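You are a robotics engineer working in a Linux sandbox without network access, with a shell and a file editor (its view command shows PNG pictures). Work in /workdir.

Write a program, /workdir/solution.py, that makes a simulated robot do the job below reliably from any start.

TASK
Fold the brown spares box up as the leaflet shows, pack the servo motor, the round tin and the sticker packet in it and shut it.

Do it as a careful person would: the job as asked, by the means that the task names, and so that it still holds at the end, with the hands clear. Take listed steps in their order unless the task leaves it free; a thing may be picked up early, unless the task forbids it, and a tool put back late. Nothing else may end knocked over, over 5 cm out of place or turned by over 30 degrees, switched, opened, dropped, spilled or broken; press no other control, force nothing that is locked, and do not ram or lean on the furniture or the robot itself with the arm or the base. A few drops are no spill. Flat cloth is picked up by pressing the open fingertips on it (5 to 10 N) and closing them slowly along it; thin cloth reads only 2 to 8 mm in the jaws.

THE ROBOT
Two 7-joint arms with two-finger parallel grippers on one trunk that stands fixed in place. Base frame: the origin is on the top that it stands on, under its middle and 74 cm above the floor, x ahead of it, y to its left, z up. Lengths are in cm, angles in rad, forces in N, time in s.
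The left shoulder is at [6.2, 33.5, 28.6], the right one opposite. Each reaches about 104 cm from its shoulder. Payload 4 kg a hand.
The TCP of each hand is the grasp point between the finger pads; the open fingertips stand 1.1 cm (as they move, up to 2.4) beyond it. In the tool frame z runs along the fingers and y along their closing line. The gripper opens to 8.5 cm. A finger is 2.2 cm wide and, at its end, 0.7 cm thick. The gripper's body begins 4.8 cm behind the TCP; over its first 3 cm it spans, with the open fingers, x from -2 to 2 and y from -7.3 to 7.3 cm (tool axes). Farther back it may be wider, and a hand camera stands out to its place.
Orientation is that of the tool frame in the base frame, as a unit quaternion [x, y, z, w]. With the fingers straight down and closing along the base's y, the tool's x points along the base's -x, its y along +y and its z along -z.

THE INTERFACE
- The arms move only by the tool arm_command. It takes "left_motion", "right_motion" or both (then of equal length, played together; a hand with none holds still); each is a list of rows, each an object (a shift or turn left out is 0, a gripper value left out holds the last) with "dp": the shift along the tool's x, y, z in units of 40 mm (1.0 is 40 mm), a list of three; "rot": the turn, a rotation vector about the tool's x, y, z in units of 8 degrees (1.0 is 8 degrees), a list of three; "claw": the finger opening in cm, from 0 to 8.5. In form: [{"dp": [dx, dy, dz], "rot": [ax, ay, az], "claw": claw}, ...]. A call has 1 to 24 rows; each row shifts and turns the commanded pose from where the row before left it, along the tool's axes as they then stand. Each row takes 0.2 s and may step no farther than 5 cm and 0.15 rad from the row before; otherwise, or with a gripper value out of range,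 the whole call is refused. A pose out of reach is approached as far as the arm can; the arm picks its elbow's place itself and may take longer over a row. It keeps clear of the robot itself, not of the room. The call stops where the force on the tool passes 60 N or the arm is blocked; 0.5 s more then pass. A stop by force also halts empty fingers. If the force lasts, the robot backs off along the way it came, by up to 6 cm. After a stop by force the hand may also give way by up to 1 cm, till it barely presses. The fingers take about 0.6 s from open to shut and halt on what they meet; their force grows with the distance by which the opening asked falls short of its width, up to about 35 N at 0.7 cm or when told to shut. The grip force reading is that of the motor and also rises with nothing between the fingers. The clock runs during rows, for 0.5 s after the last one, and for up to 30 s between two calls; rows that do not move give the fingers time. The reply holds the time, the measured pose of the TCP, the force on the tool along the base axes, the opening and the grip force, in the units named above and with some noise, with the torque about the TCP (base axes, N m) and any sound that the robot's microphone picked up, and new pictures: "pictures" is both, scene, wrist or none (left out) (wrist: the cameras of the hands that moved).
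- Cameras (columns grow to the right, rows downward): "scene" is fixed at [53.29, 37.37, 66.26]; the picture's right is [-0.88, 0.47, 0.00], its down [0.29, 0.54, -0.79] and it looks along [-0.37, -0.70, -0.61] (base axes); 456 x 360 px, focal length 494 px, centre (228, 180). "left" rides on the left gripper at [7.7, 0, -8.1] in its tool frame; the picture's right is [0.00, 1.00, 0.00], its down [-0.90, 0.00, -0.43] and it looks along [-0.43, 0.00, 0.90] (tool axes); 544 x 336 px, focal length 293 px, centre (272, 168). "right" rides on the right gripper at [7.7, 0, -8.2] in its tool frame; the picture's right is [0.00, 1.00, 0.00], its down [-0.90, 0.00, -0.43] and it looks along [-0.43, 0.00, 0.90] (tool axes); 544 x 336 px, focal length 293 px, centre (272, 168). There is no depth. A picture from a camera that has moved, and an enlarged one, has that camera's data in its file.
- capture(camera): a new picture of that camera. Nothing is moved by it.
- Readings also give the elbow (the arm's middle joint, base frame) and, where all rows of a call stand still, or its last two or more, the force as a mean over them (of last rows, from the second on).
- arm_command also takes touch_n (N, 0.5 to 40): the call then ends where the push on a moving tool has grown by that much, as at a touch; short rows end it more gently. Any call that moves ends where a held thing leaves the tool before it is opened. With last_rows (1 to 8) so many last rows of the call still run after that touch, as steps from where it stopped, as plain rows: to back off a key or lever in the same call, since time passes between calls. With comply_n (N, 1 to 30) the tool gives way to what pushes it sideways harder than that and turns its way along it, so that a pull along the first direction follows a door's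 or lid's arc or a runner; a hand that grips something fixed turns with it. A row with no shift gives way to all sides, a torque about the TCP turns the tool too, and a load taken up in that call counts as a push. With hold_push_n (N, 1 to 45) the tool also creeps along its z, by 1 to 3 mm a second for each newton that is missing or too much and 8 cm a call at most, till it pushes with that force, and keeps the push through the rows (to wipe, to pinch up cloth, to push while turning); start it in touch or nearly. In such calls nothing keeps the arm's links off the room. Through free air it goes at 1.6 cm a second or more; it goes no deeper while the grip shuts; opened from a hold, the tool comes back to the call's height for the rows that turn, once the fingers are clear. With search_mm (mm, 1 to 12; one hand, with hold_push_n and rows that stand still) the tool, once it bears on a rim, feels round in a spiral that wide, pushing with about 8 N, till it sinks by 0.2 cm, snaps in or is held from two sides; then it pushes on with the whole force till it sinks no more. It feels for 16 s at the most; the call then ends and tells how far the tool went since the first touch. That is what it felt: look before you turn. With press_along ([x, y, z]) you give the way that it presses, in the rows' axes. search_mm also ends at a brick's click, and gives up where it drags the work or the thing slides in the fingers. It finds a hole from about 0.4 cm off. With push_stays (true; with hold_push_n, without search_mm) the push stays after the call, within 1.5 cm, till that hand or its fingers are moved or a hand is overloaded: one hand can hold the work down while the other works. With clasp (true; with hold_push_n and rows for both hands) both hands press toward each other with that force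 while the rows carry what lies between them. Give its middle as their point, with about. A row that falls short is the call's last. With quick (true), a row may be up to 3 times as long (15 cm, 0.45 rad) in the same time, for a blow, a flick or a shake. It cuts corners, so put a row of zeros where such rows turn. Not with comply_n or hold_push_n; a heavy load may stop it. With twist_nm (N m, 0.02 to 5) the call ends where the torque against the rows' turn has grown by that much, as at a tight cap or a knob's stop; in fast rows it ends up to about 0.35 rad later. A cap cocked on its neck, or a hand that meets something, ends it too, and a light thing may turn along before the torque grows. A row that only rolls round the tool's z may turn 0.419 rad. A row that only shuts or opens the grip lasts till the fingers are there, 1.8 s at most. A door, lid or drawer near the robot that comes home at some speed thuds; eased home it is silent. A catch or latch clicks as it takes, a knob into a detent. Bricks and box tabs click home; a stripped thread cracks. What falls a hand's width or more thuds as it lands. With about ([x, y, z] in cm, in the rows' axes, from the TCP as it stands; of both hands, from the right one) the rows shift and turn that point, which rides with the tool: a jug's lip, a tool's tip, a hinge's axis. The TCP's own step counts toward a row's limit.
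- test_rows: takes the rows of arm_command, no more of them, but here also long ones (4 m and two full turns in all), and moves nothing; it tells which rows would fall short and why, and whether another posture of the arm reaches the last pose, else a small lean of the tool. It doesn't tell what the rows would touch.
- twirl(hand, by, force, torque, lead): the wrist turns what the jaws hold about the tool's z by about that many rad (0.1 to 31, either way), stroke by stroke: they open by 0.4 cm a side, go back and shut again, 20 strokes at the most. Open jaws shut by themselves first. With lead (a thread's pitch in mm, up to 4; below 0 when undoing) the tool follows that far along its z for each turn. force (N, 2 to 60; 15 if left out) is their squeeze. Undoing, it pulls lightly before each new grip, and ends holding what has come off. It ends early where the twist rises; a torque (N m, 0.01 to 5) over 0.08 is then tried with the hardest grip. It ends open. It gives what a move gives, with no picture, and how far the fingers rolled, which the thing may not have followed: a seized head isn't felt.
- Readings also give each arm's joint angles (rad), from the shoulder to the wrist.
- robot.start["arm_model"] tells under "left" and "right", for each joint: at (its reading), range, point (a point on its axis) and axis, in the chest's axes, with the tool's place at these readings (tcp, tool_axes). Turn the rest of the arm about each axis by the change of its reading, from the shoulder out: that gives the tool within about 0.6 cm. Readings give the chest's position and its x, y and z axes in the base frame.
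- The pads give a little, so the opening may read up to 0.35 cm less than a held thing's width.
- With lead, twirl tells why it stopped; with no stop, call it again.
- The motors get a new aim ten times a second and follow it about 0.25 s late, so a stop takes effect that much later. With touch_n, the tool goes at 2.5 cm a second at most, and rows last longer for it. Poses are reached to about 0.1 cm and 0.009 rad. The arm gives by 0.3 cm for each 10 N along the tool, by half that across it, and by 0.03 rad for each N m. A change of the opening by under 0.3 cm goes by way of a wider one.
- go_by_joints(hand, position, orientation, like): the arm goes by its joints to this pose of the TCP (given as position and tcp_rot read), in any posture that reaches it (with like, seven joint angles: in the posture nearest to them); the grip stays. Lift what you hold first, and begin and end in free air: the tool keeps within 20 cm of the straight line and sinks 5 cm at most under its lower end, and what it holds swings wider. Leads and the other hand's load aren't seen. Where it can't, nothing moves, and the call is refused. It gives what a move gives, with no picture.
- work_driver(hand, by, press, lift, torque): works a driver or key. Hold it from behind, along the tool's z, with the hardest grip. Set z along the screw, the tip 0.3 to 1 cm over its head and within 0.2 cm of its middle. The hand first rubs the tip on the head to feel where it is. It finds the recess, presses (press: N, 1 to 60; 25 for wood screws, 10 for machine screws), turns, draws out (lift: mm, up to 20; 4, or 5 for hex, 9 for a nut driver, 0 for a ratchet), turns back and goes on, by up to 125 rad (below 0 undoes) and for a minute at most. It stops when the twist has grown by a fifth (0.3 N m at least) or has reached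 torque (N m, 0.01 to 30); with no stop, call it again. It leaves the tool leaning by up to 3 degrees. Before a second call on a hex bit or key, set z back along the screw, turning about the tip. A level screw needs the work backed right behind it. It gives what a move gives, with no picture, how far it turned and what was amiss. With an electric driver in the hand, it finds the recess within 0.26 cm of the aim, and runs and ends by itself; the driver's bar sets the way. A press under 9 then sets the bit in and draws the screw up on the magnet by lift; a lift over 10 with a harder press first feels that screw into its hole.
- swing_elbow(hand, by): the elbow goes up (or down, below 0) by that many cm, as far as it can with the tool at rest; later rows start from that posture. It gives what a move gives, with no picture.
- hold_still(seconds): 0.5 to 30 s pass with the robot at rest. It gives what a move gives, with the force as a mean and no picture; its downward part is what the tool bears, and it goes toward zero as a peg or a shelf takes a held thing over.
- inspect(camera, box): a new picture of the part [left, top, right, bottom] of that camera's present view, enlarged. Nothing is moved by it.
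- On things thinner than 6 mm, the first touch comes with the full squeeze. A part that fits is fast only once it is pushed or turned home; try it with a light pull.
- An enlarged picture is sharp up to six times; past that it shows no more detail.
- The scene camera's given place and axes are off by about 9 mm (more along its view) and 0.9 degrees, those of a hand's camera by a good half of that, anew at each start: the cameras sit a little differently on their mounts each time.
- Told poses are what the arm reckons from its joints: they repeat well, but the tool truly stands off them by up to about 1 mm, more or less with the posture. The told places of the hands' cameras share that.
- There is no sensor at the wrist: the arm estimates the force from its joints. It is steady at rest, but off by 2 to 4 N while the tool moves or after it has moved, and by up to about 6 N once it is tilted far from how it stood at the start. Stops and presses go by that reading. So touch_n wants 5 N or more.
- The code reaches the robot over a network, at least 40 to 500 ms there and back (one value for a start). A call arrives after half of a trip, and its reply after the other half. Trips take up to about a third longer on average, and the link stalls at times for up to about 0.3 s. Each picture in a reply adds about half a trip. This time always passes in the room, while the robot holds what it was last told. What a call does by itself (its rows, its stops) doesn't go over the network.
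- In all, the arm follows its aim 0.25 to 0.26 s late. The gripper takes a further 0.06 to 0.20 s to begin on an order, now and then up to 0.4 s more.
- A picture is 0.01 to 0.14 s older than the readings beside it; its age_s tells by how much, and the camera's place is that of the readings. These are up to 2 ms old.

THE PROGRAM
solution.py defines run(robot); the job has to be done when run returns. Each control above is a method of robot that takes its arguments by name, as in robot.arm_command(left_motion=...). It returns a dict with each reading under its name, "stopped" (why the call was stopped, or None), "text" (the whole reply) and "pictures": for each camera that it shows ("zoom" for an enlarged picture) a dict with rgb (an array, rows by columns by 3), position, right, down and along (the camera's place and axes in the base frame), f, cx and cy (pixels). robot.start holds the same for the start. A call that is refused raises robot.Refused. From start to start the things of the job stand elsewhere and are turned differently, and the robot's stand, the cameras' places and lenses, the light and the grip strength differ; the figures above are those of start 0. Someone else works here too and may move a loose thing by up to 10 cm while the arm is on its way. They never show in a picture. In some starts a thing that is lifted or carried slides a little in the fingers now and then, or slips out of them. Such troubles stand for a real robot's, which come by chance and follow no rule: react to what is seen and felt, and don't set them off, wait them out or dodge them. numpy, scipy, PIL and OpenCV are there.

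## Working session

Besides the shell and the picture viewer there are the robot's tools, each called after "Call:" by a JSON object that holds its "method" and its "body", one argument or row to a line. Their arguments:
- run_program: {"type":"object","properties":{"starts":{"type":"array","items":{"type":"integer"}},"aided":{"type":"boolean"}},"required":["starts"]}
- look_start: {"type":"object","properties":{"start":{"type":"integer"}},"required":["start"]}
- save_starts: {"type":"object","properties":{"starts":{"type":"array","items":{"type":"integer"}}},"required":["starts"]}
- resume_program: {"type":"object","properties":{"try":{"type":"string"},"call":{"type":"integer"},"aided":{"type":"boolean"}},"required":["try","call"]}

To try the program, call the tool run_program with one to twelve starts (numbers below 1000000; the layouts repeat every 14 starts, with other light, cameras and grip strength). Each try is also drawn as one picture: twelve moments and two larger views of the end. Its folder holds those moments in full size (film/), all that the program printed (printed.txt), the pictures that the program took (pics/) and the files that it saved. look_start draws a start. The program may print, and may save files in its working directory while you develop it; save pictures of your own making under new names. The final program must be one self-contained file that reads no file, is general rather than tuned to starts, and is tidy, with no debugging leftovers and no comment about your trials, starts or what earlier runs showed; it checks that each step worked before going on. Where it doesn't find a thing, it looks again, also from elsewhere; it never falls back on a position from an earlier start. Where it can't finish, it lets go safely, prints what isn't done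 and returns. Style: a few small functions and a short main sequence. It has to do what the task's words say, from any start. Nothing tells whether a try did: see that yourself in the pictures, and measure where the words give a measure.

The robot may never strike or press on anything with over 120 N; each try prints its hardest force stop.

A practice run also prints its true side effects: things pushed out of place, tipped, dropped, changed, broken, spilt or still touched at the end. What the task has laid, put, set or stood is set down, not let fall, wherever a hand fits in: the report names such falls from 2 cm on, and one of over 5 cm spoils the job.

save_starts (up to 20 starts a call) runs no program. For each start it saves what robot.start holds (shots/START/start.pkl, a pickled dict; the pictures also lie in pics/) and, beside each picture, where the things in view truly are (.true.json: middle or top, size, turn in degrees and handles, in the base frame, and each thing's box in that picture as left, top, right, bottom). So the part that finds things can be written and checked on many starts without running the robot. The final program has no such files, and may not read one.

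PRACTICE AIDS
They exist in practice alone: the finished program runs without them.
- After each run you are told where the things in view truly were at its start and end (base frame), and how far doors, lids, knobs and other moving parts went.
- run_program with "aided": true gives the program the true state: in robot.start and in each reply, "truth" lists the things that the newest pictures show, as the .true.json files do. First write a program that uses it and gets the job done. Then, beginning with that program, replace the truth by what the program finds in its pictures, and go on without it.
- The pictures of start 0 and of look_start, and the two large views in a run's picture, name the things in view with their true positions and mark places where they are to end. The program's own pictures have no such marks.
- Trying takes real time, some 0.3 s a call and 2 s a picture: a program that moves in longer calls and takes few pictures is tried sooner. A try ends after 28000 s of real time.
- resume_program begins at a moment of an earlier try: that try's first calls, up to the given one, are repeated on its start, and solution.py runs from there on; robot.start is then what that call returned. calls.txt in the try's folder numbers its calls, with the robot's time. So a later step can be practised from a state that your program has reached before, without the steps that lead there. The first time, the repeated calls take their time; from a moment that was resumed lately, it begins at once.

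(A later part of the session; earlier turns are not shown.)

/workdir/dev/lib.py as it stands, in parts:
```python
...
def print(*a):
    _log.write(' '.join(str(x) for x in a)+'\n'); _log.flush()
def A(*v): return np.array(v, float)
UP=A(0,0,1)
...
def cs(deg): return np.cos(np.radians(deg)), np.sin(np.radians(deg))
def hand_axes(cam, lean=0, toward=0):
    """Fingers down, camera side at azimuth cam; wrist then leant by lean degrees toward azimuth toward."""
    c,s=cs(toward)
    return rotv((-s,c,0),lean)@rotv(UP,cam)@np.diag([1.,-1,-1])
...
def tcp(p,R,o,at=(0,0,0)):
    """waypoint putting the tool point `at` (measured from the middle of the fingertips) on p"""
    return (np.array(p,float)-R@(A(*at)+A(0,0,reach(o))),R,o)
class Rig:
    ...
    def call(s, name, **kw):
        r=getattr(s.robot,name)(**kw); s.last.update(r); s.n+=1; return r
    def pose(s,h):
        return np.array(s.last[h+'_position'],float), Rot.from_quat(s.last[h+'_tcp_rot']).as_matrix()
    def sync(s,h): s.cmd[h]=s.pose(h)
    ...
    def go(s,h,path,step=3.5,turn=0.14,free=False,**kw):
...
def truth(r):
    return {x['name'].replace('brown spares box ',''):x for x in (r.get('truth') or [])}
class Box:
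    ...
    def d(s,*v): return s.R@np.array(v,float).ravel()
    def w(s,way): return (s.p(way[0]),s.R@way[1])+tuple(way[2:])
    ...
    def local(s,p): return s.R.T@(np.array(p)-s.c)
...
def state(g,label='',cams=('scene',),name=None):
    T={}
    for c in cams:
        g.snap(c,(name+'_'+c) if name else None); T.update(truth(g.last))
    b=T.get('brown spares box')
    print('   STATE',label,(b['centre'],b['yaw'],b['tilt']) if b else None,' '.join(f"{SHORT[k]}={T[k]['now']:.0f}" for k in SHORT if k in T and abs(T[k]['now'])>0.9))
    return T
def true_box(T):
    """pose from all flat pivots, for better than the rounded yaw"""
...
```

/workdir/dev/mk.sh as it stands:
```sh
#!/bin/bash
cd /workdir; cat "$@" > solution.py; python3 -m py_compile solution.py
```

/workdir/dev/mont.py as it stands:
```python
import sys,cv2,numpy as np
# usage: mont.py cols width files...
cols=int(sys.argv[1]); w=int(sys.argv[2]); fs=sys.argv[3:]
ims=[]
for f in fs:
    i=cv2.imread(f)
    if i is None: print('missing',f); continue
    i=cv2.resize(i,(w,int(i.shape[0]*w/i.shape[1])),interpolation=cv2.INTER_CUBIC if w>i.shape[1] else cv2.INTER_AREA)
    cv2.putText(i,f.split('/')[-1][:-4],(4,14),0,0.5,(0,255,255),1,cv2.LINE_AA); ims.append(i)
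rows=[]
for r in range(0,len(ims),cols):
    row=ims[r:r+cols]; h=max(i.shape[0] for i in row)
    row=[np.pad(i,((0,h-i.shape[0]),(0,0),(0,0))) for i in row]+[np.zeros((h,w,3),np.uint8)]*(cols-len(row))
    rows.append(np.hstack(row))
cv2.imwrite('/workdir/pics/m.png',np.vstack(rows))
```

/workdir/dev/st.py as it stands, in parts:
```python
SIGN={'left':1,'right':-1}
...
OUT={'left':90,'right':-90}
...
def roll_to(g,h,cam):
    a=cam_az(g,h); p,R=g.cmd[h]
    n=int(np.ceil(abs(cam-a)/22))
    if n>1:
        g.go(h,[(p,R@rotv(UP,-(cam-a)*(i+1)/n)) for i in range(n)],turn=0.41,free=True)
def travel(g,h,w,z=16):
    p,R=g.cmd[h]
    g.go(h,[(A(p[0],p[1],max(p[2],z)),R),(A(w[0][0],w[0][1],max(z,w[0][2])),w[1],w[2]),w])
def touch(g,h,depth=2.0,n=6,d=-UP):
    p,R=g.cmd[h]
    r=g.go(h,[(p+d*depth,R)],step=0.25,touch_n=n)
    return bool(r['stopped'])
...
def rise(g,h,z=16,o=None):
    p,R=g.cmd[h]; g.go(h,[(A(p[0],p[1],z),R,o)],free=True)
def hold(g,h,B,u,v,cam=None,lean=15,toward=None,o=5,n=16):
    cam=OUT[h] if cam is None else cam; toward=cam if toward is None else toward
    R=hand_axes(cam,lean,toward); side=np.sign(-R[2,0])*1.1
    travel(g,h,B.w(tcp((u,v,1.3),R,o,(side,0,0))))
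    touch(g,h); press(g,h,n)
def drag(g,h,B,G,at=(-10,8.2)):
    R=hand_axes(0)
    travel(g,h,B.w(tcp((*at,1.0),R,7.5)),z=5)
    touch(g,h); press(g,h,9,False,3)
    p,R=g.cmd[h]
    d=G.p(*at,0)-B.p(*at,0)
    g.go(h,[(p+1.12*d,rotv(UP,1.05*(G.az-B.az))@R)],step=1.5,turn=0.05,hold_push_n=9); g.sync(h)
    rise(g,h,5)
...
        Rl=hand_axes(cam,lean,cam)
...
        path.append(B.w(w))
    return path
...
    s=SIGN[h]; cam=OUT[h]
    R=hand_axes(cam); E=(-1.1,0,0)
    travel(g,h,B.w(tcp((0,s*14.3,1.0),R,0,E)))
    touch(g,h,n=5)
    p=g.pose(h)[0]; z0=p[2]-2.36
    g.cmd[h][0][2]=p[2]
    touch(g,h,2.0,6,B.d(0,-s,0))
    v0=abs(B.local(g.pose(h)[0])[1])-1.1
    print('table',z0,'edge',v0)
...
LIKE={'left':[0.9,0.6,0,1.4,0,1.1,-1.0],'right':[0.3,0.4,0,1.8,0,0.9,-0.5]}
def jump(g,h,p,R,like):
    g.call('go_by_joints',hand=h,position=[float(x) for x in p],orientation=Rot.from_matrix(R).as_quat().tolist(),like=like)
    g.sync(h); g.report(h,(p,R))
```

Call:
{"method": "run_program", "body": {
  "starts": [1],
  "aided": true
}}

```text
start 1: the program ran to its end; ended at 104 s after 55 calls; force stops 0; side effects: spares is still touched; picture: runs/008_start1/film.png
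truly, at the start (base frame, cm): brown spares box middle [25.2, -27.7, 0.1], turned 110.0 degrees; servo motor middle [40.3, -48.0, 1.0], turned -19.0 degrees; brown spares box inside top [25.1, -27.7, 0.2], turned 110.0 degrees; round tin middle [30.9, -51.2, 1.0], turned -116.0 degrees; sticker packet middle [19.1, -51.6, 0.9], turned -176.0 degrees; brown spares box right front ear middle [31.1, -14.2, 0.1], turned to -0.0 degrees (shut 90.0, open 0.0); brown spares box inner wall middle [40.1, -22.3, 0.1], turned to -0.0 degrees (shut 90.0, open 0.0); brown spares box wall top middle [37.5, -23.3, 0.1], turned to -0.0 degrees (shut 90.0, open 0.0); brown spares box front wall middle [34.7, -24.3, 0.1], turned to -0.0 degrees (shut 90.0, open 0.0); brown spares box right side middle [21.6, -17.6, 0.1], turned to -0.0 degrees (shut 90.0, open 0.0); red t-shirt middle [22.5, 19.8, 2.6], its own corners (two of the hem, then the upper outer ends) [[28.0, 22.1, 0.6], [25.4, 17.4, 0.2], [21.6, 23.1, 0.1], [22.6, 5.2, 0.7]], the middle of its top edge [18.5, 16.0, 0.2], 20% lying open; brown spares box left front ear middle [38.4, -34.3, 0.1], turned to -0.0 degrees (shut 90.0, open 0.0); brown spares box left side middle [28.9, -37.8, 0.1], turned to -0.0 degrees (shut 90.0, open 0.0); brown spares box right back ear middle [12.1, -21.0, 0.1], turned to 0.0 degrees (shut 90.0, open 0.0); brown spares box left back ear middle [19.4, -41.2, 0.1], turned to 0.0 degrees (shut 90.0, open 0.0); brown spares box back wall middle [15.7, -31.1, 0.1], turned to -0.0 degrees (shut 90.0, open 0.0)
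truly, at the end (base frame, cm): brown spares box middle [35.6, -16.1, 0.1], turned 92.0 degrees; servo motor middle [40.3, -48.0, 1.0], turned -19.0 degrees; brown spares box inside top [35.5, -16.1, 0.2], turned 92.0 degrees; round tin middle [30.9, -51.2, 1.0], turned -116.0 degrees; sticker packet middle [19.1, -51.6, 0.9], turned -176.0 degrees; brown spares box right side middle [35.2, -5.3, 0.1], turned to 0.0 degrees (shut 90.0, open 0.0); brown spares box left side middle [36.0, -26.8, 0.1], turned to 0.1 degrees (shut 90.0, open 0.0); brown spares box front wall middle [45.7, -15.7, 0.1], turned to 0.1 degrees (shut 90.0, open 0.0); brown spares box right back ear middle [25.1, -5.7, 0.1], turned to 0.0 degrees (shut 90.0, open 0.0); brown spares box right front ear middle [45.3, -5.0, 0.1], turned to -0.0 degrees (shut 90.0, open 0.0); brown spares box back wall middle [25.5, -16.4, 0.1], turned to 0.1 degrees (shut 90.0, open 0.0); brown spares box left front ear middle [46.1, -26.4, 0.1], turned to 0.0 degrees (shut 90.0, open 0.0); brown spares box wall top middle [48.6, -15.6, 0.1], turned to 0.0 degrees (shut 90.0, open 0.0); brown spares box left back ear middle [25.9, -27.2, 0.1], turned to 0.1 degrees (shut 90.0, open 0.0); brown spares box inner wall middle [51.4, -15.4, 0.1], turned to 0.0 degrees (shut 90.0, open 0.0); brown spares box right lid wing middle [15.0, -7.0, 0.1], turned to 0.1 degrees (shut 90.0, open 0.0)
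truly, parts that move: brown spares box right front ear turns from 90 (shut) to 0 (open) degrees: -0 at the start, -0 to -0 on the way, -0 at the end; brown spares box inner wall turns from 90 (shut) to 0 (open) degrees: -0 at the start, -0 to -0 on the way, 0 at the end; brown spares box wall top turns from 90 (shut) to 0 (open) degrees: -0 at the start, -0 to -0 on the way, 0 at the end; brown spares box front wall turns from 90 (shut) to 0 (open) degrees: -0 at the start, -0.2 to 0.1 on the way, 0.1 at the end; brown spares box right side turns from 90 (shut) to 0 (open) degrees: -0 at the start, -0 to 11 on the way, 0 at the end; brown spares box left front ear turns from 90 (shut) to 0 (open) degrees: -0 at the start, -0 to -0 on the way, 0 at the end; brown spares box left side turns from 90 (shut) to 0 (open) degrees: -0 at the start, -0 to 0.1 on the way, 0.1 at the end; brown spares box right back ear turns from 90 (shut) to 0 (open) degrees: 0 at the start, 0 to 0.1 on the way, 0 at the end
```

```bash
cd /workdir/runs; cut -c1-100 $(ls -d 0* | tail -1)/log.txt
```

```text
[1] t=10 L [35.01 -4.98 25.  ] err [0.01 0.02 0.  ] 0.4d F [-0.4  0.1  0.5] o 8.51 q [ 0.9  0.4 -0. 
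[2] t=15 R [ 39.98 -44.98  25.04] err [-0.02  0.02  0.04] 0.2d F [ 0.9 -0.8  0.4] o 8.51 q [ 0.1  0.
[3] t=18 L [ 13.09 -23.49   2.3 ] err [ 0.06 -0.1  -0.16] 0.5d F [-0.3  0.  -0.1] o 7.52 q [ 1.5  0.
[4] t=20 L [ 13.17 -23.53   1.65] err [ 0.14 -0.14  1.19] 0.5d F [0.3 1.3 1.4] o 7.52 q [ 1.5  0.9  
[5] t=21 L [ 13.21 -23.55   1.58] err [ 0.18 -0.16 -0.07] 0.5d F [1.1 1.8 9.6] o 7.65 q [ 1.5  0.9  
   stopped: stopped in row 12 (left hand): the held thing left the tool; the commanded pose is now t
[7] t=25 L [26.63 -6.38  1.54] err [ 0.01 -0.29 -0.04] 0.8d F [-1.5 -1.6  8.2] o 7.65 q [ 1.   0.7 -
[8] t=26 L [26.62 -6.07  4.51] err [-0.01  0.31 -0.49] 0.9d F [-0.2 -0.5 -0.2] o 7.52 q [ 1.   0.7 -
   STATE dragged ([36.7, -15.1, 0.1], 98.0, 0) 
[11] t=28 L [25.69 -8.34  2.5 ] err [ 0.03 -0.02  0.04] 0.4d F [0.3 0.8 0.3] o 7.52 q [ 1.1  0.7 -0.
[12] t=30 L [25.69 -8.36  1.66] err [ 0.03 -0.04  1.2 ] 0.3d F [-1.2 -1.2  1.9] o 7.52 q [ 1.1  0.8 
[13] t=31 L [25.72 -8.42  1.6 ] err [ 0.06 -0.1  -0.06] 0.2d F [-2.   0.   7.3] o 7.65 q [ 1.1  0.8 
[14] t=32 L [25.19 -8.1   1.58] err [ 0.21 -0.27 -0.02] 0.8d F [ 3.1 -1.7  7.5] o 7.65 q [ 1.1  0.8 
   stopped: stopped in row 1 (left hand): the held thing left the tool; the commanded pose is now th
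[16] t=34 L [25.15 -8.05  4.9 ] err [-0.04  0.05 -0.1 ] 0.2d F [-1.2  0.1 -0.6] o 7.52 q [ 1.1  0.7 
   STATE dragged ([35.5, -16.1, 0.1], 92.0, 0) 
[19] t=37 L [34.99  5.03 19.98] err [-0.01  0.03 -0.02] 0.2d F [ 0.4  0.  -0.9] o 0.0 q [ 0.7  0.3 -
[20] t=39 L [34.96  4.95 20.04] err [-0.04 -0.05  0.04] 0.3d F [ 0.7 -0.5  0. ] o 0.0 q [ 1.6  0.5  
[21] t=42 R [ 36.6  -19.42   3.57] err [-0.07  0.1  -0.02] 0.3d F [1.  0.9 0.3] o 4.99 q [ 0.2  0.6 
[22] t=44 R [ 36.65 -19.44   2.48] err [-0.02  0.08  0.89] 0.2d F [1.1 1.  0. ] o 5.06 q [ 0.1  0.6 
[23] t=46 R [ 36.7  -19.43   2.42] err [ 0.03  0.09 -0.06] 0.1d F [-0.2  0.1 16. ] o 5.15 q [ 0.1  0
[24] t=48 L [34.98 -0.58  3.31] err [ 0.01  0.11 -0.05] 0.5d F [-0.7  0.1 -0.5] o 0.0 q [ 1.4  0.9  
[25] t=50 L [35.02 -0.64  2.41] err [0.05 0.05 1.05] 0.5d F [ 0.2  1.  -0.8] o 0.0 q [ 1.4  0.9  0.9
[26] t=52 L [35.03 -1.59  2.39] err [-0.02  1.1  -0.02] 0.5d F [-1.3 -0.3 -0.7] o 0.0 q [ 1.4  0.9  
table 0.050000000000000266 edge 13.39895260582472
[27] t=54 L [35.04 -1.53  3.49] err [ 0.03  0.11 -0.06] 0.3d F [-0.2  2.9 -1.3] o 0.0 q [ 1.4  0.8  
   STATE  ([35.6, -16.1, 0.1], 92.0, 0) S+=1
[29] t=55 L [35.05 -2.05  4.98] err [ 0.03 -0.06 -0.02] 0.4d F [-1.1 -0.5 -1.2] o 0.0 q [ 1.3  0.7  
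   STATE  ([35.6, -16.1, 0.1], 92.0, 0) 
[31] t=56 L [35.02 -3.33  5.78] err [-0.05 -0.06 -0.01] 0.3d F [-1.8 -0.5 -0.6] o 0.0 q [ 1.2  0.7  
   STATE  ([35.6, -16.1, 0.1], 92.0, 0) 
[33] t=58 L [35.08 -5.17  6.21] err [-0.06 -0.03 -0.02] 0.3d F [-0.5 -1.5 -1.1] o 0.0 q [ 1.2  0.7  
   STATE  ([35.6, -16.1, 0.1], 92.0, 0) 
[35] t=59 L [35.17 -6.68  6.29] err [-0.02 -0.01 -0.05] 0.4d F [-0.8 -0.1 -1. ] o 0.0 q [ 1.3  0.7  
   STATE  ([35.6, -16.1, 0.1], 92.0, 0) 
[37] t=61 L [35.17 -8.4   6.1 ] err [-0.09 -0.02  0.02] 0.3d F [-1.3  0.2 -0.7] o 0.0 q [ 1.4  0.8  
   STATE  ([35.6, -16.1, 0.1], 92.0, 0) 
[39] t=62 L [35.25 -9.78  5.32] err [-0.06  0.07  0.03] 0.4d F [0.5 0.1 0.1] o 0.0 q [ 1.4  0.9  0.8
   STATE  ([35.6, -16.1, 0.1], 92.0, 0) 
   STATE held ([35.6, -16.1, 0.1], 92.0, 0) 
[42] t=66 L [35.08 -3.91  5.92] err [-0.01 -0.03 -0.04] 0.4d F [-1.4 -0.2 -0.5] o 0.0 q [ 1.2  0.7  
   STATE free ([35.6, -16.1, 0.1], 92.0, 0) 
[44] t=68 L [35.27 -9.85  5.26] err [-0.04  0.   -0.03] 0.4d F [-0.8  0.4 -0.3] o 0.0 q [ 1.4  0.9  
   STATE held ([35.6, -16.1, 0.1], 92.0, 0) 
[47] t=92 L [35.14 -3.89  5.9 ] err [ 0.05 -0.01 -0.06] 0.4d F [-0.3 -1.4  0.1] o 0.0 q [ 1.2  0.7  
   STATE free ([35.6, -16.1, 0.1], 92.0, 0) 
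[49] t=95 L [35.31 -9.83  5.24] err [-0.    0.02 -0.05] 0.4d F [-1.   0.2  0.1] o 0.0 q [ 1.4  0.9  
[50] t=98 L [35.13 -3.92  5.93] err [ 0.04 -0.04 -0.03] 0.5d F [-1.5 -1.2 -0.5] o 0.0 q [ 1.2  0.7  
   STATE free ([35.6, -16.1, 0.1], 92.0, 0) 
[52] t=100 L [35.29 -9.86  5.21] err [-0.02 -0.01 -0.08] 0.4d F [ 0.2  0.3 -1.2] o 0.0 q [ 1.4  0.9 
[53] t=103 L [35.09 -3.87  5.85] err [-0.    0.01 -0.11] 0.4d F [-0.6 -0.8 -0.3] o 0.0 q [ 1.2  0.7 
   STATE free ([35.6, -16.1, 0.1], 92.0, 0) 
   STATE  ([35.6, -16.1, 0.1], 92.0, 0) 
```

```bash
cd /workdir && python3 - <<'EOF'
s=open('dev/st.py').read()
a=s.index('def fold_side'); b=s.index('LIKE=')
s=s[:a]+'''def side_path(B,h,z0,v0,top=139):
    s=SIGN[h]; cam=OUT[h]; hv=v0-5.3; path=[]
    for a in np.linspace(0,top,21):
        c,sn=cs(a); lean=np.interp(a,[20,60,90,140],[0,15,15,5])
        pre=np.interp(a,[0,25,50,70],[0.55,0.45,0.15,0.0])
        Rl=hand_axes(cam,lean,cam)
        low=np.interp(a,[0,45,75,100],[0.1,0.1,1.0,1.0])
        if a<=95: w=tcp((0,s*(hv+5.3*c+0.1*sn-pre),z0+0.1+5.3*sn),Rl,0,(-1.1,0,-low))
        else: w=tcp((0,s*(hv+4.3*c+0.1*sn),z0+0.1+4.3*sn-0.1*c),Rl,0,(-1.1,0,0))
        path.append(B.w(w))
    return path
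def meet_edge(g,h,B):
    s=SIGN[h]; cam=OUT[h]
    R=hand_axes(cam); E=(-1.1,0,0)
    travel(g,h,B.w(tcp((0,s*14.3,1.0),R,0,E)))
    touch(g,h,n=5)
    p=g.pose(h)[0]; z0=p[2]-2.36
    g.cmd[h][0][2]=p[2]
    touch(g,h,2.0,6,B.d(0,-s,0))
    v0=abs(B.local(g.pose(h)[0])[1])-1.1
    print('table',z0,'edge',v0)
    return z0,v0
'''+s[b:]
open('dev/st.py','w').write(s)
EOF
cat > dev/e7.py <<'EOF'
def run(robot):
    g=Rig(robot)
    B=true_box(state(g,'',('left','scene')))
    path=side_path(B,'left',0.03,13.4)
    for i in range(0,21,3):
        g.go('left',path[i:i+3],step=0.7)
        state(g,'',('left',))
    g.verbose=False
    for t in (0,20):
        if t: g.go('left',path[12:],step=1); g.call('hold_still',seconds=t)
        state(g,'held',('left',))
        g.go('left',path[19:8:-1],step=1)
        state(g,'free',('left',))
    for i in range(2):
        g.go('left',path[12:],step=1);g.go('left',path[19:8:-1],step=1)
        state(g,'free',('left',))
    state(g,'',('scene',),'b')
EOF
dev/mk.sh dev/lib.py dev/st.py dev/e7.py
cat > dev/last.sh <<'EOF'
#!/bin/bash
cd /workdir/runs; d=$(ls -d [0-9]* | tail -1); echo $d; cut -c1-${1:-105} $d/log.txt
EOF
chmod +x dev/last.sh
```

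```text
(no output)
```

Call:
{"method": "resume_program", "body": {
  "try": "008_start1",
  "call": 26,
  "aided": true
}}

```text
start 1: the program ran to its end; ended at 104 s after 31 calls; force stops 0; side effects: spares is still touched; picture: runs/009_start1/film.png
truly, at the start (base frame, cm): brown spares box middle [25.2, -27.7, 0.1], turned 110.0 degrees; servo motor middle [40.3, -48.0, 1.0], turned -19.0 degrees; brown spares box inside top [25.1, -27.7, 0.2], turned 110.0 degrees; round tin middle [30.9, -51.2, 1.0], turned -116.0 degrees; sticker packet middle [19.1, -51.6, 0.9], turned -176.0 degrees; brown spares box right front ear middle [31.1, -14.2, 0.1], turned to -0.0 degrees (shut 90.0, open 0.0); brown spares box inner wall middle [40.1, -22.3, 0.1], turned to -0.0 degrees (shut 90.0, open 0.0); brown spares box wall top middle [37.5, -23.3, 0.1], turned to -0.0 degrees (shut 90.0, open 0.0); brown spares box front wall middle [34.7, -24.3, 0.1], turned to -0.0 degrees (shut 90.0, open 0.0); brown spares box right side middle [21.6, -17.6, 0.1], turned to -0.0 degrees (shut 90.0, open 0.0); red t-shirt middle [22.5, 19.8, 2.6], its own corners (two of the hem, then the upper outer ends) [[28.0, 22.1, 0.6], [25.4, 17.4, 0.2], [21.6, 23.1, 0.1], [22.6, 5.2, 0.7]], the middle of its top edge [18.5, 16.0, 0.2], 20% lying open; brown spares box left front ear middle [38.4, -34.3, 0.1], turned to -0.0 degrees (shut 90.0, open 0.0); brown spares box left side middle [28.9, -37.8, 0.1], turned to -0.0 degrees (shut 90.0, open 0.0); brown spares box right back ear middle [12.1, -21.0, 0.1], turned to 0.0 degrees (shut 90.0, open 0.0); brown spares box left back ear middle [19.4, -41.2, 0.1], turned to 0.0 degrees (shut 90.0, open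 0.0); brown spares box back wall middle [15.7, -31.1, 0.1], turned to -0.0 degrees (shut 90.0, open 0.0)
truly, at the end (base frame, cm): brown spares box middle [35.6, -16.1, 0.1], turned 92.0 degrees; servo motor middle [40.3, -48.0, 1.0], turned -19.0 degrees; brown spares box inside top [35.5, -16.1, 0.2], turned 92.0 degrees; round tin middle [30.9, -51.2, 1.0], turned -116.0 degrees; sticker packet middle [19.1, -51.6, 0.9], turned -176.0 degrees; brown spares box right side middle [35.3, -7.7, 2.7], turned to 82.1 degrees (shut 90.0, open 0.0); brown spares box left side middle [36.0, -26.9, 0.1], turned to 0.1 degrees (shut 90.0, open 0.0); brown spares box front wall middle [45.7, -15.7, 0.1], turned to 0.0 degrees (shut 90.0, open 0.0); brown spares box right back ear middle [25.2, -8.0, 2.7], turned to -1.3 degrees (shut 90.0, open 0.0); brown spares box right front ear middle [45.4, -7.2, 2.7], turned to -1.3 degrees (shut 90.0, open 0.0); brown spares box back wall middle [25.5, -16.5, 0.1], turned to 0.1 degrees (shut 90.0, open 0.0); brown spares box left front ear middle [46.1, -26.5, 0.1], turned to 0.0 degrees (shut 90.0, open 0.0); brown spares box wall top middle [48.6, -15.6, 0.1], turned to 0.0 degrees (shut 90.0, open 0.0); brown spares box left back ear middle [26.0, -27.2, 0.1], turned to 0.1 degrees (shut 90.0, open 0.0); brown spares box inner wall middle [51.4, -15.5, 0.1], turned to 0.0 degrees (shut 90.0, open 0.0); brown spares box right lid wing middle [15.0, -7.1, 0.1], turned to 0.1 degrees (shut 90.0, open 0.0)
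truly, parts that move: brown spares box right front ear turns from 90 (shut) to 0 (open) degrees: -0 at the start, -1.8 to -0 on the way, -1.3 at the end; brown spares box inner wall turns from 90 (shut) to 0 (open) degrees: -0 at the start, -0 to -0 on the way, 0 at the end; brown spares box wall top turns from 90 (shut) to 0 (open) degrees: -0 at the start, -0 to -0 on the way, 0 at the end; brown spares box front wall turns from 90 (shut) to 0 (open) degrees: -0 at the start, -0.2 to 0.1 on the way, 0 at the end; brown spares box right side turns from 90 (shut) to 0 (open) degrees: -0 at the start, -0 to 138.5 on the way, 82.1 at the end; brown spares box left front ear turns from 90 (shut) to 0 (open) degrees: -0 at the start, -0 to -0 on the way, 0 at the end; brown spares box left side turns from 90 (shut) to 0 (open) degrees: -0 at the start, -0 to 0.1 on the way, 0.1 at the end; brown spares box right back ear turns from 90 (shut) to 0 (open) degrees: 0 at the start, -1.8 to 0.1 on the way, -1.3 at the end
```

```bash
/workdir/dev/last.sh 85
```

```text
009_start1
   STATE  ([35.6, -16.1, 0.1], 92.0, 0) 
[3] t=54 L [35.05 -1.78  3.5 ] err [ 0.    0.43 -0.16] 0.7d F [-0.4  7.1 -1.4] o 0.0 
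   STATE  ([35.6, -16.1, 0.1], 92.0, 0) S+=12
[5] t=55 L [35.07 -2.33  5.31] err [0.01 0.27 0.02] 0.5d F [-1.7  5.7  0.7] o 0.0 q [
   STATE  ([35.6, -16.1, 0.1], 92.0, 0) S+=34
[7] t=57 L [35.13 -3.32  6.4 ] err [0.03 0.18 0.26] 0.2d F [-4.7  6.4  7.2] o 0.0 q [
   STATE  ([35.6, -16.1, 0.1], 92.0, 0) S+=54
[9] t=58 L [35.2  -5.26  7.23] err [ 0.04 -0.03  0.92] 1.0d F [-4.7  4.5 17.2] o 0.0 
   STATE  ([35.6, -16.1, 0.1], 92.0, 0) S+=79
[11] t=60 L [35.28 -7.17  7.34] err [ 0.06 -0.36  0.9 ] 1.1d F [-2.1 -1.5 14.3] o 0.0
   STATE  ([35.6, -16.1, 0.1], 92.0, 0) S+=99
[13] t=61 L [35.26 -8.41  6.14] err [-0.02  0.05  0.02] 0.2d F [-0.7  0.9  0.6] o 0.0
   STATE  ([35.6, -16.1, 0.1], 92.0, 0) S+=117
[15] t=63 L [35.27 -9.86  5.31] err [-0.06 -0.01  0.03] 0.3d F [-0.9  3.   2.2] o 0.0
   STATE  ([35.6, -16.1, 0.1], 92.0, 0) S+=138 FE+=-2 BE+=-2
   STATE held ([35.6, -16.1, 0.1], 92.0, 0) S+=138 FE+=-2 BE+=-2
   STATE free ([35.6, -16.1, 0.1], 92.0, 0) S+=71 FE+=-1 BE+=-1
   STATE held ([35.6, -16.1, 0.1], 92.0, 0) S+=138 FE+=-2 BE+=-2
   STATE free ([35.6, -16.1, 0.1], 92.0, 0) S+=82 FE+=-1 BE+=-1
   STATE free ([35.6, -16.1, 0.1], 92.0, 0) S+=82 FE+=-1 BE+=-1
   STATE free ([35.6, -16.1, 0.1], 92.0, 0) S+=82 FE+=-1 BE+=-1
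   STATE  ([35.6, -16.1, 0.1], 92.0, 0) S+=82 FE+=-1 BE+=-1
```

```bash
cd /workdir && python3 - <<'EOF'
s=open('dev/st.py').read()
a=s.index('def side_path'); b=s.index('LIKE=')
s=s[:a]+'''def peel(g,h,B,hinge,out,length,cam,top=62):
    """hinge: (u,v) point on the crease; out: azimuth from the crease to the free edge"""
    o=A(*cs(out),0); H=A(*hinge,0.1); R=hand_axes(cam)
    E=R.T@-o*A(1.1,0.7,0)
    travel(g,h,B.w(tcp(H+o*(length+0.9)+UP*0.9,R,0,E)))
    t=touch(g,h,2.0,5)
    p=g.pose(h)[0]; z0=p[2]-2.36 if t else 0
    g.cmd[h][0][2]=p[2]
    touch(g,h,2.0,6,B.d(-o))
    p,R=g.pose(h)
    L=(B.local(p+R@E)-H)@o
    print('table',z0,'length',L)
    path=[]
    for a in np.linspace(0,top,9):
        c,sn=cs(a); pre=np.interp(a,[0,60],[0.55,0.3])
        path.append((p+B.d(o*((length-pre)*c-length)+UP*(length-pre*0.5)*sn),R,0))
    g.go(h,path,step=0.8)
    return z0,L
def fold_side(g,h,B,wait=20):
    s=SIGN[h]; cam=OUT[h]; E=(-1.1,0,0)
    z0,L=peel(g,h,B,(0,s*8.09),s*90,5.3,cam)
    state(g,'peeled',(h,))
    hv=8.09+L-5.3
    def at(v,z,lean): return B.w(tcp((0,s*(hv+v),z0+z),hand_axes(cam,lean,cam),0,E))
    g.go(h,[at(5.8,4.7,10),at(5.8,1.7,32)],step=1.5)
    state(g,'free',(h,))
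    path=[at(3.0,1.9,32),at(1.5,2.9,25),at(0.1,3.8,15)]+[at(4.3*c+0.1*sn,0.1+4.3*sn-0.1*c,8) for c,sn in map(cs,(105,120,130,138))]
    g.go(h,path,step=0.8)
    g.call('hold_still',seconds=wait)
    state(g,'held',(h,))
    g.go(h,[path[4],path[2],at(3.0,4.5,10),at(3,8,0)],step=1.5)
    state(g,'free',(h,))
def fold_ear(g,h,B,e,wait=5,end=150):
    s=SIGN[h]; cam=OUT[h]; path=[]
    for a in np.linspace(-28,end,10):
        c,sn=cs(a); p=A(e*(7.21+4.6*c),s*(8.45-4.6*sn),2.6)
        lean=np.interp(B.p(p)[0],[22,32],[17,0]) if h=='right' else 0
        path.append(B.w(tcp(p,hand_axes(cam,lean,0),0)))
    travel(g,h,path[0],z=10)
    g.go(h,path[1:],step=1.2)
    g.call('hold_still',seconds=wait)
    state(g,'held',(h,))
    g.go(h,path[-2:3:-1],step=2); rise(g,h,10)
    state(g,'free',(h,))
def park(g,h,z=22):
    rise(g,h,12); travel(g,h,(A(37,-16+SIGN[h]*22,z),hand_axes(OUT[h]),0),12); g.sync(h)
'''+s[b:]
s=s.replace("def hold(g,h,B,u,v,cam=None,lean=15,toward=None,o=5,n=16):","def hold(g,h,B,u,v,cam=None,lean=20,toward=None,o=0,n=16):")
open('dev/st.py','w').write(s)
EOF
cat > dev/e8.py <<'EOF'
def run(robot):
    g=Rig(robot)
    B=true_box(truth(robot.start)); G=Box((35,-16),0)
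    g.verbose=False
    jump(g,'left',A(35,-5,25),hand_axes(0),LIKE['left'])
    jump(g,'right',A(40,-45,25),hand_axes(-90),LIKE['right'])
    for i in range(4):
        if np.linalg.norm(B.c-G.c)<1 and abs(B.az-G.az)<2.5: break
        drag(g,'left',B,G)
        B=true_box(state(g,'dragged',('left','scene')))
    travel(g,'left',(A(35,5,20),hand_axes(0),0)); roll_to(g,'left',90)
    hold(g,'right',B,0,-4.5)
    g.verbose=True
    fold_side(g,'left',B)
    g.verbose=False
    park(g,'right')
    hold(g,'left',B,0,4)
    g.verbose=True
    fold_side(g,'right',B,30)
    fold_ear(g,'right',B,1,1)
    fold_ear(g,'right',B,-1,10)
    g.verbose=False
    park(g,'left')
    hold(g,'right',B,0,-4)
    g.verbose=True
    fold_ear(g,'left',B,1,5)
    fold_ear(g,'left',B,-1,25)
    park(g,'left')
    state(g,'',('scene','left'),'b')
EOF
dev/mk.sh dev/lib.py dev/st.py dev/e8.py
```

```text
(no output)
```

Call:
{"method": "run_program", "body": {
  "starts": [1],
  "aided": true
}}

```text
start 1: the program ran to its end; ended at 237 s after 88 calls; force stops 0; side effects: spares is still touched; spares left front ear is still touched; picture: runs/010_start1/film.png
truly, at the start (base frame, cm): brown spares box middle [25.2, -27.7, 0.1], turned 110.0 degrees; servo motor middle [40.3, -48.0, 1.0], turned -19.0 degrees; brown spares box inside top [25.1, -27.7, 0.2], turned 110.0 degrees; round tin middle [30.9, -51.2, 1.0], turned -116.0 degrees; sticker packet middle [19.1, -51.6, 0.9], turned -176.0 degrees; brown spares box right front ear middle [31.1, -14.2, 0.1], turned to -0.0 degrees (shut 90.0, open 0.0); brown spares box inner wall middle [40.1, -22.3, 0.1], turned to -0.0 degrees (shut 90.0, open 0.0); brown spares box wall top middle [37.5, -23.3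, 0.1], turned to -0.0 degrees (shut 90.0, open 0.0); brown spares box front wall middle [34.7, -24.3, 0.1], turned to -0.0 degrees (shut 90.0, open 0.0); brown spares box right side middle [21.6, -17.6, 0.1], turned to -0.0 degrees (shut 90.0, open 0.0); red t-shirt middle [22.5, 19.8, 2.6], its own corners (two of the hem, then the upper outer ends) [[28.0, 22.1, 0.6], [25.4, 17.4, 0.2], [21.6, 23.1, 0.1], [22.6, 5.2, 0.7]], the middle of its top edge [18.5, 16.0, 0.2], 20% lying open; brown spares box left front ear middle [38.4, -34.3, 0.1], turned to -0.0 degrees (shut 90.0, open 0.0); brown spares box left side middle [28.9, -37.8, 0.1], turned to -0.0 degrees (shut 90.0, open 0.0); brown spares box right back ear middle [12.1, -21.0, 0.1], turned to 0.0 degrees (shut 90.0, open 0.0); brown spares box left back ear middle [19.4, -41.2, 0.1], turned to 0.0 degrees (shut 90.0, open 0.0); brown spares box back wall middle [15.7, -31.1, 0.1], turned to -0.0 degrees (shut 90.0, open 0.0)
truly, at the end (base frame, cm): brown spares box middle [29.7, -18.6, 0.1], turned 92.0 degrees; servo motor middle [40.3, -48.0, 1.0], turned -19.0 degrees; brown spares box inside top [29.5, -18.6, 0.2], turned 92.0 degrees; round tin middle [30.9, -51.2, 1.0], turned -116.0 degrees; sticker packet middle [19.1, -51.6, 0.9], turned -176.0 degrees; brown spares box left front ear middle [38.1, -24.6, 3.4], turned to 69.1 degrees (shut 90.0, open 0.0); brown spares box front wall middle [39.8, -18.3, 0.1], turned to 0.0 degrees (shut 90.0, open 0.0); brown spares box wall top middle [42.7, -18.2, 0.1], turned to -0.1 degrees (shut 90.0, open 0.0); brown spares box left side middle [29.9, -27.5, 2.6], turned to 71.9 degrees (shut 90.0, open 0.0); brown spares box inner wall middle [45.5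, -18.1, 0.1], turned to 0.5 degrees (shut 90.0, open 0.0); brown spares box right front ear middle [39.6, -9.8, 2.7], turned to -1.0 degrees (shut 90.0, open 0.0); brown spares box right side middle [29.4, -10.1, 2.7], turned to 82.5 degrees (shut 90.0, open 0.0); brown spares box back wall middle [19.5, -18.8, 0.1], turned to 0.0 degrees (shut 90.0, open 0.0); brown spares box right back ear middle [19.4, -10.3, 2.7], turned to -1.1 degrees (shut 90.0, open 0.0); brown spares box lid middle [9.8, -19.1, 0.1], turned to -0.0 degrees (shut 90.0, open 0.0); brown spares box left lid wing middle [9.7, -28.9, 0.1], turned to 0.1 degrees (shut 90.0, open 0.0)
truly, parts that move: brown spares box right front ear turns from 90 (shut) to 0 (open) degrees: -0 at the start, -1.1 to 1.6 on the way, -1 at the end; brown spares box inner wall turns from 90 (shut) to 0 (open) degrees: -0 at the start, -0 to 0.5 on the way, 0.5 at the end; brown spares box wall top turns from 90 (shut) to 0 (open) degrees: -0 at the start, -0.1 to -0 on the way, -0.1 at the end; brown spares box front wall turns from 90 (shut) to 0 (open) degrees: -0 at the start, -0.2 to 1.6 on the way, 0 at the end; brown spares box right side turns from 90 (shut) to 0 (open) degrees: -0 at the start, -0 to 137.5 on the way, 82.5 at the end; brown spares box left front ear turns from 90 (shut) to 0 (open) degrees: -0 at the start, -0.7 to 166.3 on the way, 69.1 at the end; brown spares box left side turns from 90 (shut) to 0 (open) degrees: -0 at the start, -0 to 137.5 on the way, 71.9 at the end; brown spares box right back ear turns from 90 (shut) to 0 (open) degrees: 0 at the start, -1.1 to 0.3 on the way, -1.1 at the end
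```

```bash
/workdir/dev/last.sh 125 | sed -e 's/ o [0-9.]* q.*//' -e 's/(\[.*0) //'
```

```text
010_start1
   STATE dragged 
   stopped: stopped in row 1 (left hand): the held thing left the tool; the commanded pose is now the measured one
   STATE dragged 
[23] t=48 L [34.96 -0.64  3.38] err [-0.01  0.05  0.02] 0.3d F [-0.5 -0.5 -1. ]
[24] t=50 L [34.91 -0.72  2.4 ] err [-0.06 -0.03  1.04] 0.3d F [-0.1  0.1  0.1]
[25] t=52 L [34.99 -1.59  2.42] err [-0.01  1.1   0.02] 0.4d F [ 0.3  0.4 -1. ]
table 0.040000000000000036 length 5.301261741724902
[26] t=54 L [35.02 -4.42  7.13] err [-0.01  0.12  0.16] 0.1d F [-1.9  5.1  4.7]
   STATE peeled S+=63
[28] t=56 L [35.02 -0.02  3.16] err [ 0.06 -0.01  0.  ] 0.3d F [-2.1 -1.5  0.2]
   STATE free S+=28
[30] t=60 L [35.05 -9.69  5.29] err [-0.04  0.01  0.01] 0.1d F [-0.2  0.9  0.7]
   STATE held S+=137
[33] t=84 L [35.02 -3.85 10.4 ] err [0.01 0.04 0.  ] 0.2d F [ 0.  -0.3 -1.2]
   STATE free S+=82
[40] t=96 R [ 35.27 -31.47   3.28] err [-0.12 -0.   -0.08] 0.2d F [0.8 0.1 1.4]
[41] t=98 R [ 35.33 -31.45   2.38] err [-0.06  0.02  1.02] 0.2d F [1.4 0.9 0.4]
[42] t=99 R [ 35.35 -30.64   2.41] err [-0.01 -1.17  0.03] 0.5d F [ 2.2  0.3 -1.3]
table 0.020000000000000018 length 5.3710099558915925
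[43] t=102 R [ 35.32 -27.86   7.09] err [ 0.01 -0.17  0.13] 0.2d F [ 1.5 -4.6  3.9]
   STATE peeled S+=82 S-=62
[45] t=104 R [ 35.41 -32.24   3.13] err [ 0.01 -0.02 -0.01] 0.3d F [1.8 0.2 0.3]
   STATE free S+=82 S-=28
[47] t=108 R [ 35.24 -22.58   5.34] err [-0.03 -0.05  0.08] 0.1d F [ 0.6 -2.8 -0.5]
   STATE held S+=82 S-=138
[50] t=141 R [ 35.29 -28.44  10.46] err [-0.06 -0.1   0.08] 0.3d F [ 0.8  0.  -1.7]
   STATE free S+=82 S-=82
[52] t=143 R [ 46.61 -26.56   4.96] err [ 0.02 -0.02  0.  ] 0.4d F [0.7 0.3 0.7]
[53] t=148 R [ 38.43 -22.18   4.95] err [-0.06  0.01 -0.01] 0.3d F [ 1.5  1.7 -0.5]
   STATE held S+=81 S-=67 FE-=166
[56] t=151 R [ 45.28 -20.87   4.95] err [-0.06 -0.06 -0.01] 0.4d F [0.4 1.8 0.6]
[57] t=152 R [ 45.31 -20.83  10.02] err [-0.03 -0.02  0.02] 0.2d F [ 1.6  0.4 -1.4]
   STATE free S+=81 S-=67 FE-=92
[59] t=155 R [ 24.53 -26.75   4.84] err [-0.08  0.08 -0.05] 0.1d F [0.9 0.1 1.2]
[60] t=159 R [ 32.01 -22.28   5.01] err [-0.03 -0.01  0.05] 0.2d F [ 0.   1.3 -0.2]
   STATE held S+=81 S-=63 FE-=91 BE-=172
[63] t=172 R [ 25.69 -20.98   4.97] err [0.06 0.1  0.06] 0.5d F [2.7 1.7 2.8]
[64] t=173 R [ 25.62 -21.06   9.99] err [-0.01  0.02 -0.01] 0.2d F [ 1.8 -0.3 -0.6]
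   STATE free S+=81 S-=66 FE-=91 BE-=103
[71] t=185 L [46.92 -5.3   6.49] err [0.61 0.02 1.53] 0.9d F [ 0.1  5.2 25.4]
[72] t=189 L [38.33 -9.8   4.95] err [ 0.01  0.09 -0.01] 0.2d F [0.6 1.  0.4]
   STATE held S+=118 S-=72 FE+=2 FE-=64 BE-=102
[75] t=197 L [ 45.22 -11.07   4.94] err [ 0.01  0.   -0.02] 0.1d F [-0.4 -0.8 -0.5]
[76] t=198 L [ 45.24 -11.    10.04] err [0.03 0.07 0.04] 0.2d F [-0.3 -0.8 -0.6]
   STATE free S+=82 S-=72 FE-=69 BE-=102
[78] t=200 L [23.79 -5.62  4.9 ] err [ 0.02  0.   -0.06] 0.3d F [-0.4 -0.4 -1.4]
[79] t=205 L [31.86 -9.98  4.94] err [-0.01 -0.01 -0.02] 0.2d F [-0.8 -0.5 -1. ]
   STATE held S+=108 S-=72 FE+=-1 FE-=69 BE+=-1 BE-=102
[82] t=232 L [ 24.96 -11.34   4.97] err [-0.06  0.01  0.01] 0.2d F [0.4 1.4 0.1]
[83] t=233 L [ 25.   -11.39  10.  ] err [-0.02 -0.04  0.  ] 0.1d F [-0.1 -1.  -0.8]
   STATE free S+=83 S-=72 FE+=-1 FE-=69 BE+=-1 BE-=102
[85] t=234 L [ 25.03 -11.35  12.05] err [0.03 0.04 0.05] 0.1d F [-0.5  0.1 -1. ]
[86] t=237 L [37.08  5.98 21.94] err [ 0.08 -0.02 -0.06] 0.4d F [ 0.1 -1.6 -0.9]
   STATE  S+=82 S-=72 FE+=-1 FE-=69 BE+=-1 BE-=102
```

```bash
cd /workdir/runs/010_start1; sed -n 60,72p calls.txt | tr '\n' ';'; ls film pics | tr '\n' ' '; python3 /workdir/dev/mont.py 3 520 film/0[7-9]*.png film/1[01]*.png $(ls pics/*right.png | tail -1)
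```

```text
60 159.2 s arm_command;61 169.8 s hold_still;62 170.0 s capture;63 171.7 s arm_command;64 172.7 s arm_command;65 172.9 s capture;66 174.2 s arm_command;67 176.5 s arm_command;68 179.0 s arm_command;69 180.8 s arm_command;70 182.5 s arm_command;71 184.9 s arm_command;72 189.1 s arm_command;film: 00_0s.png 01_18s.png 02_32s.png 03_42s.png 04_54s.png 05_81s.png 06_99s.png 07_139s.png 08_159s.png 09_179s.png 10_230s.png 11_237s.png  pics: 000_left.json 000_left.png 000_right.json 000_right.png 000_scene.json 000_scene.png 011_left.json 011_left.png 012_scene.json 012_scene.png 020_left.json 020_left.png 021_scene.json 021_scene.png 034_left.json 034_left.png 036_left.json 036_left.png 041_left.json 041_left.png 043_left.json 043_left.png 056_right.json 056_right.png 058_right.json 058_right.png 063_right.json 063_right.png 065_right.json 065_right.png 070_right.json 070_right.png 073_right.json 073_right.png 079_right.json 079_right.png 082_right.json 082_right.png 093_left.json 093_left.png 096_left.json 096_left.png 102_left.json 102_left.png 105_left.json 105_left.png 108_scene.json 108_scene.png 109_left.json 109_left.png 
```

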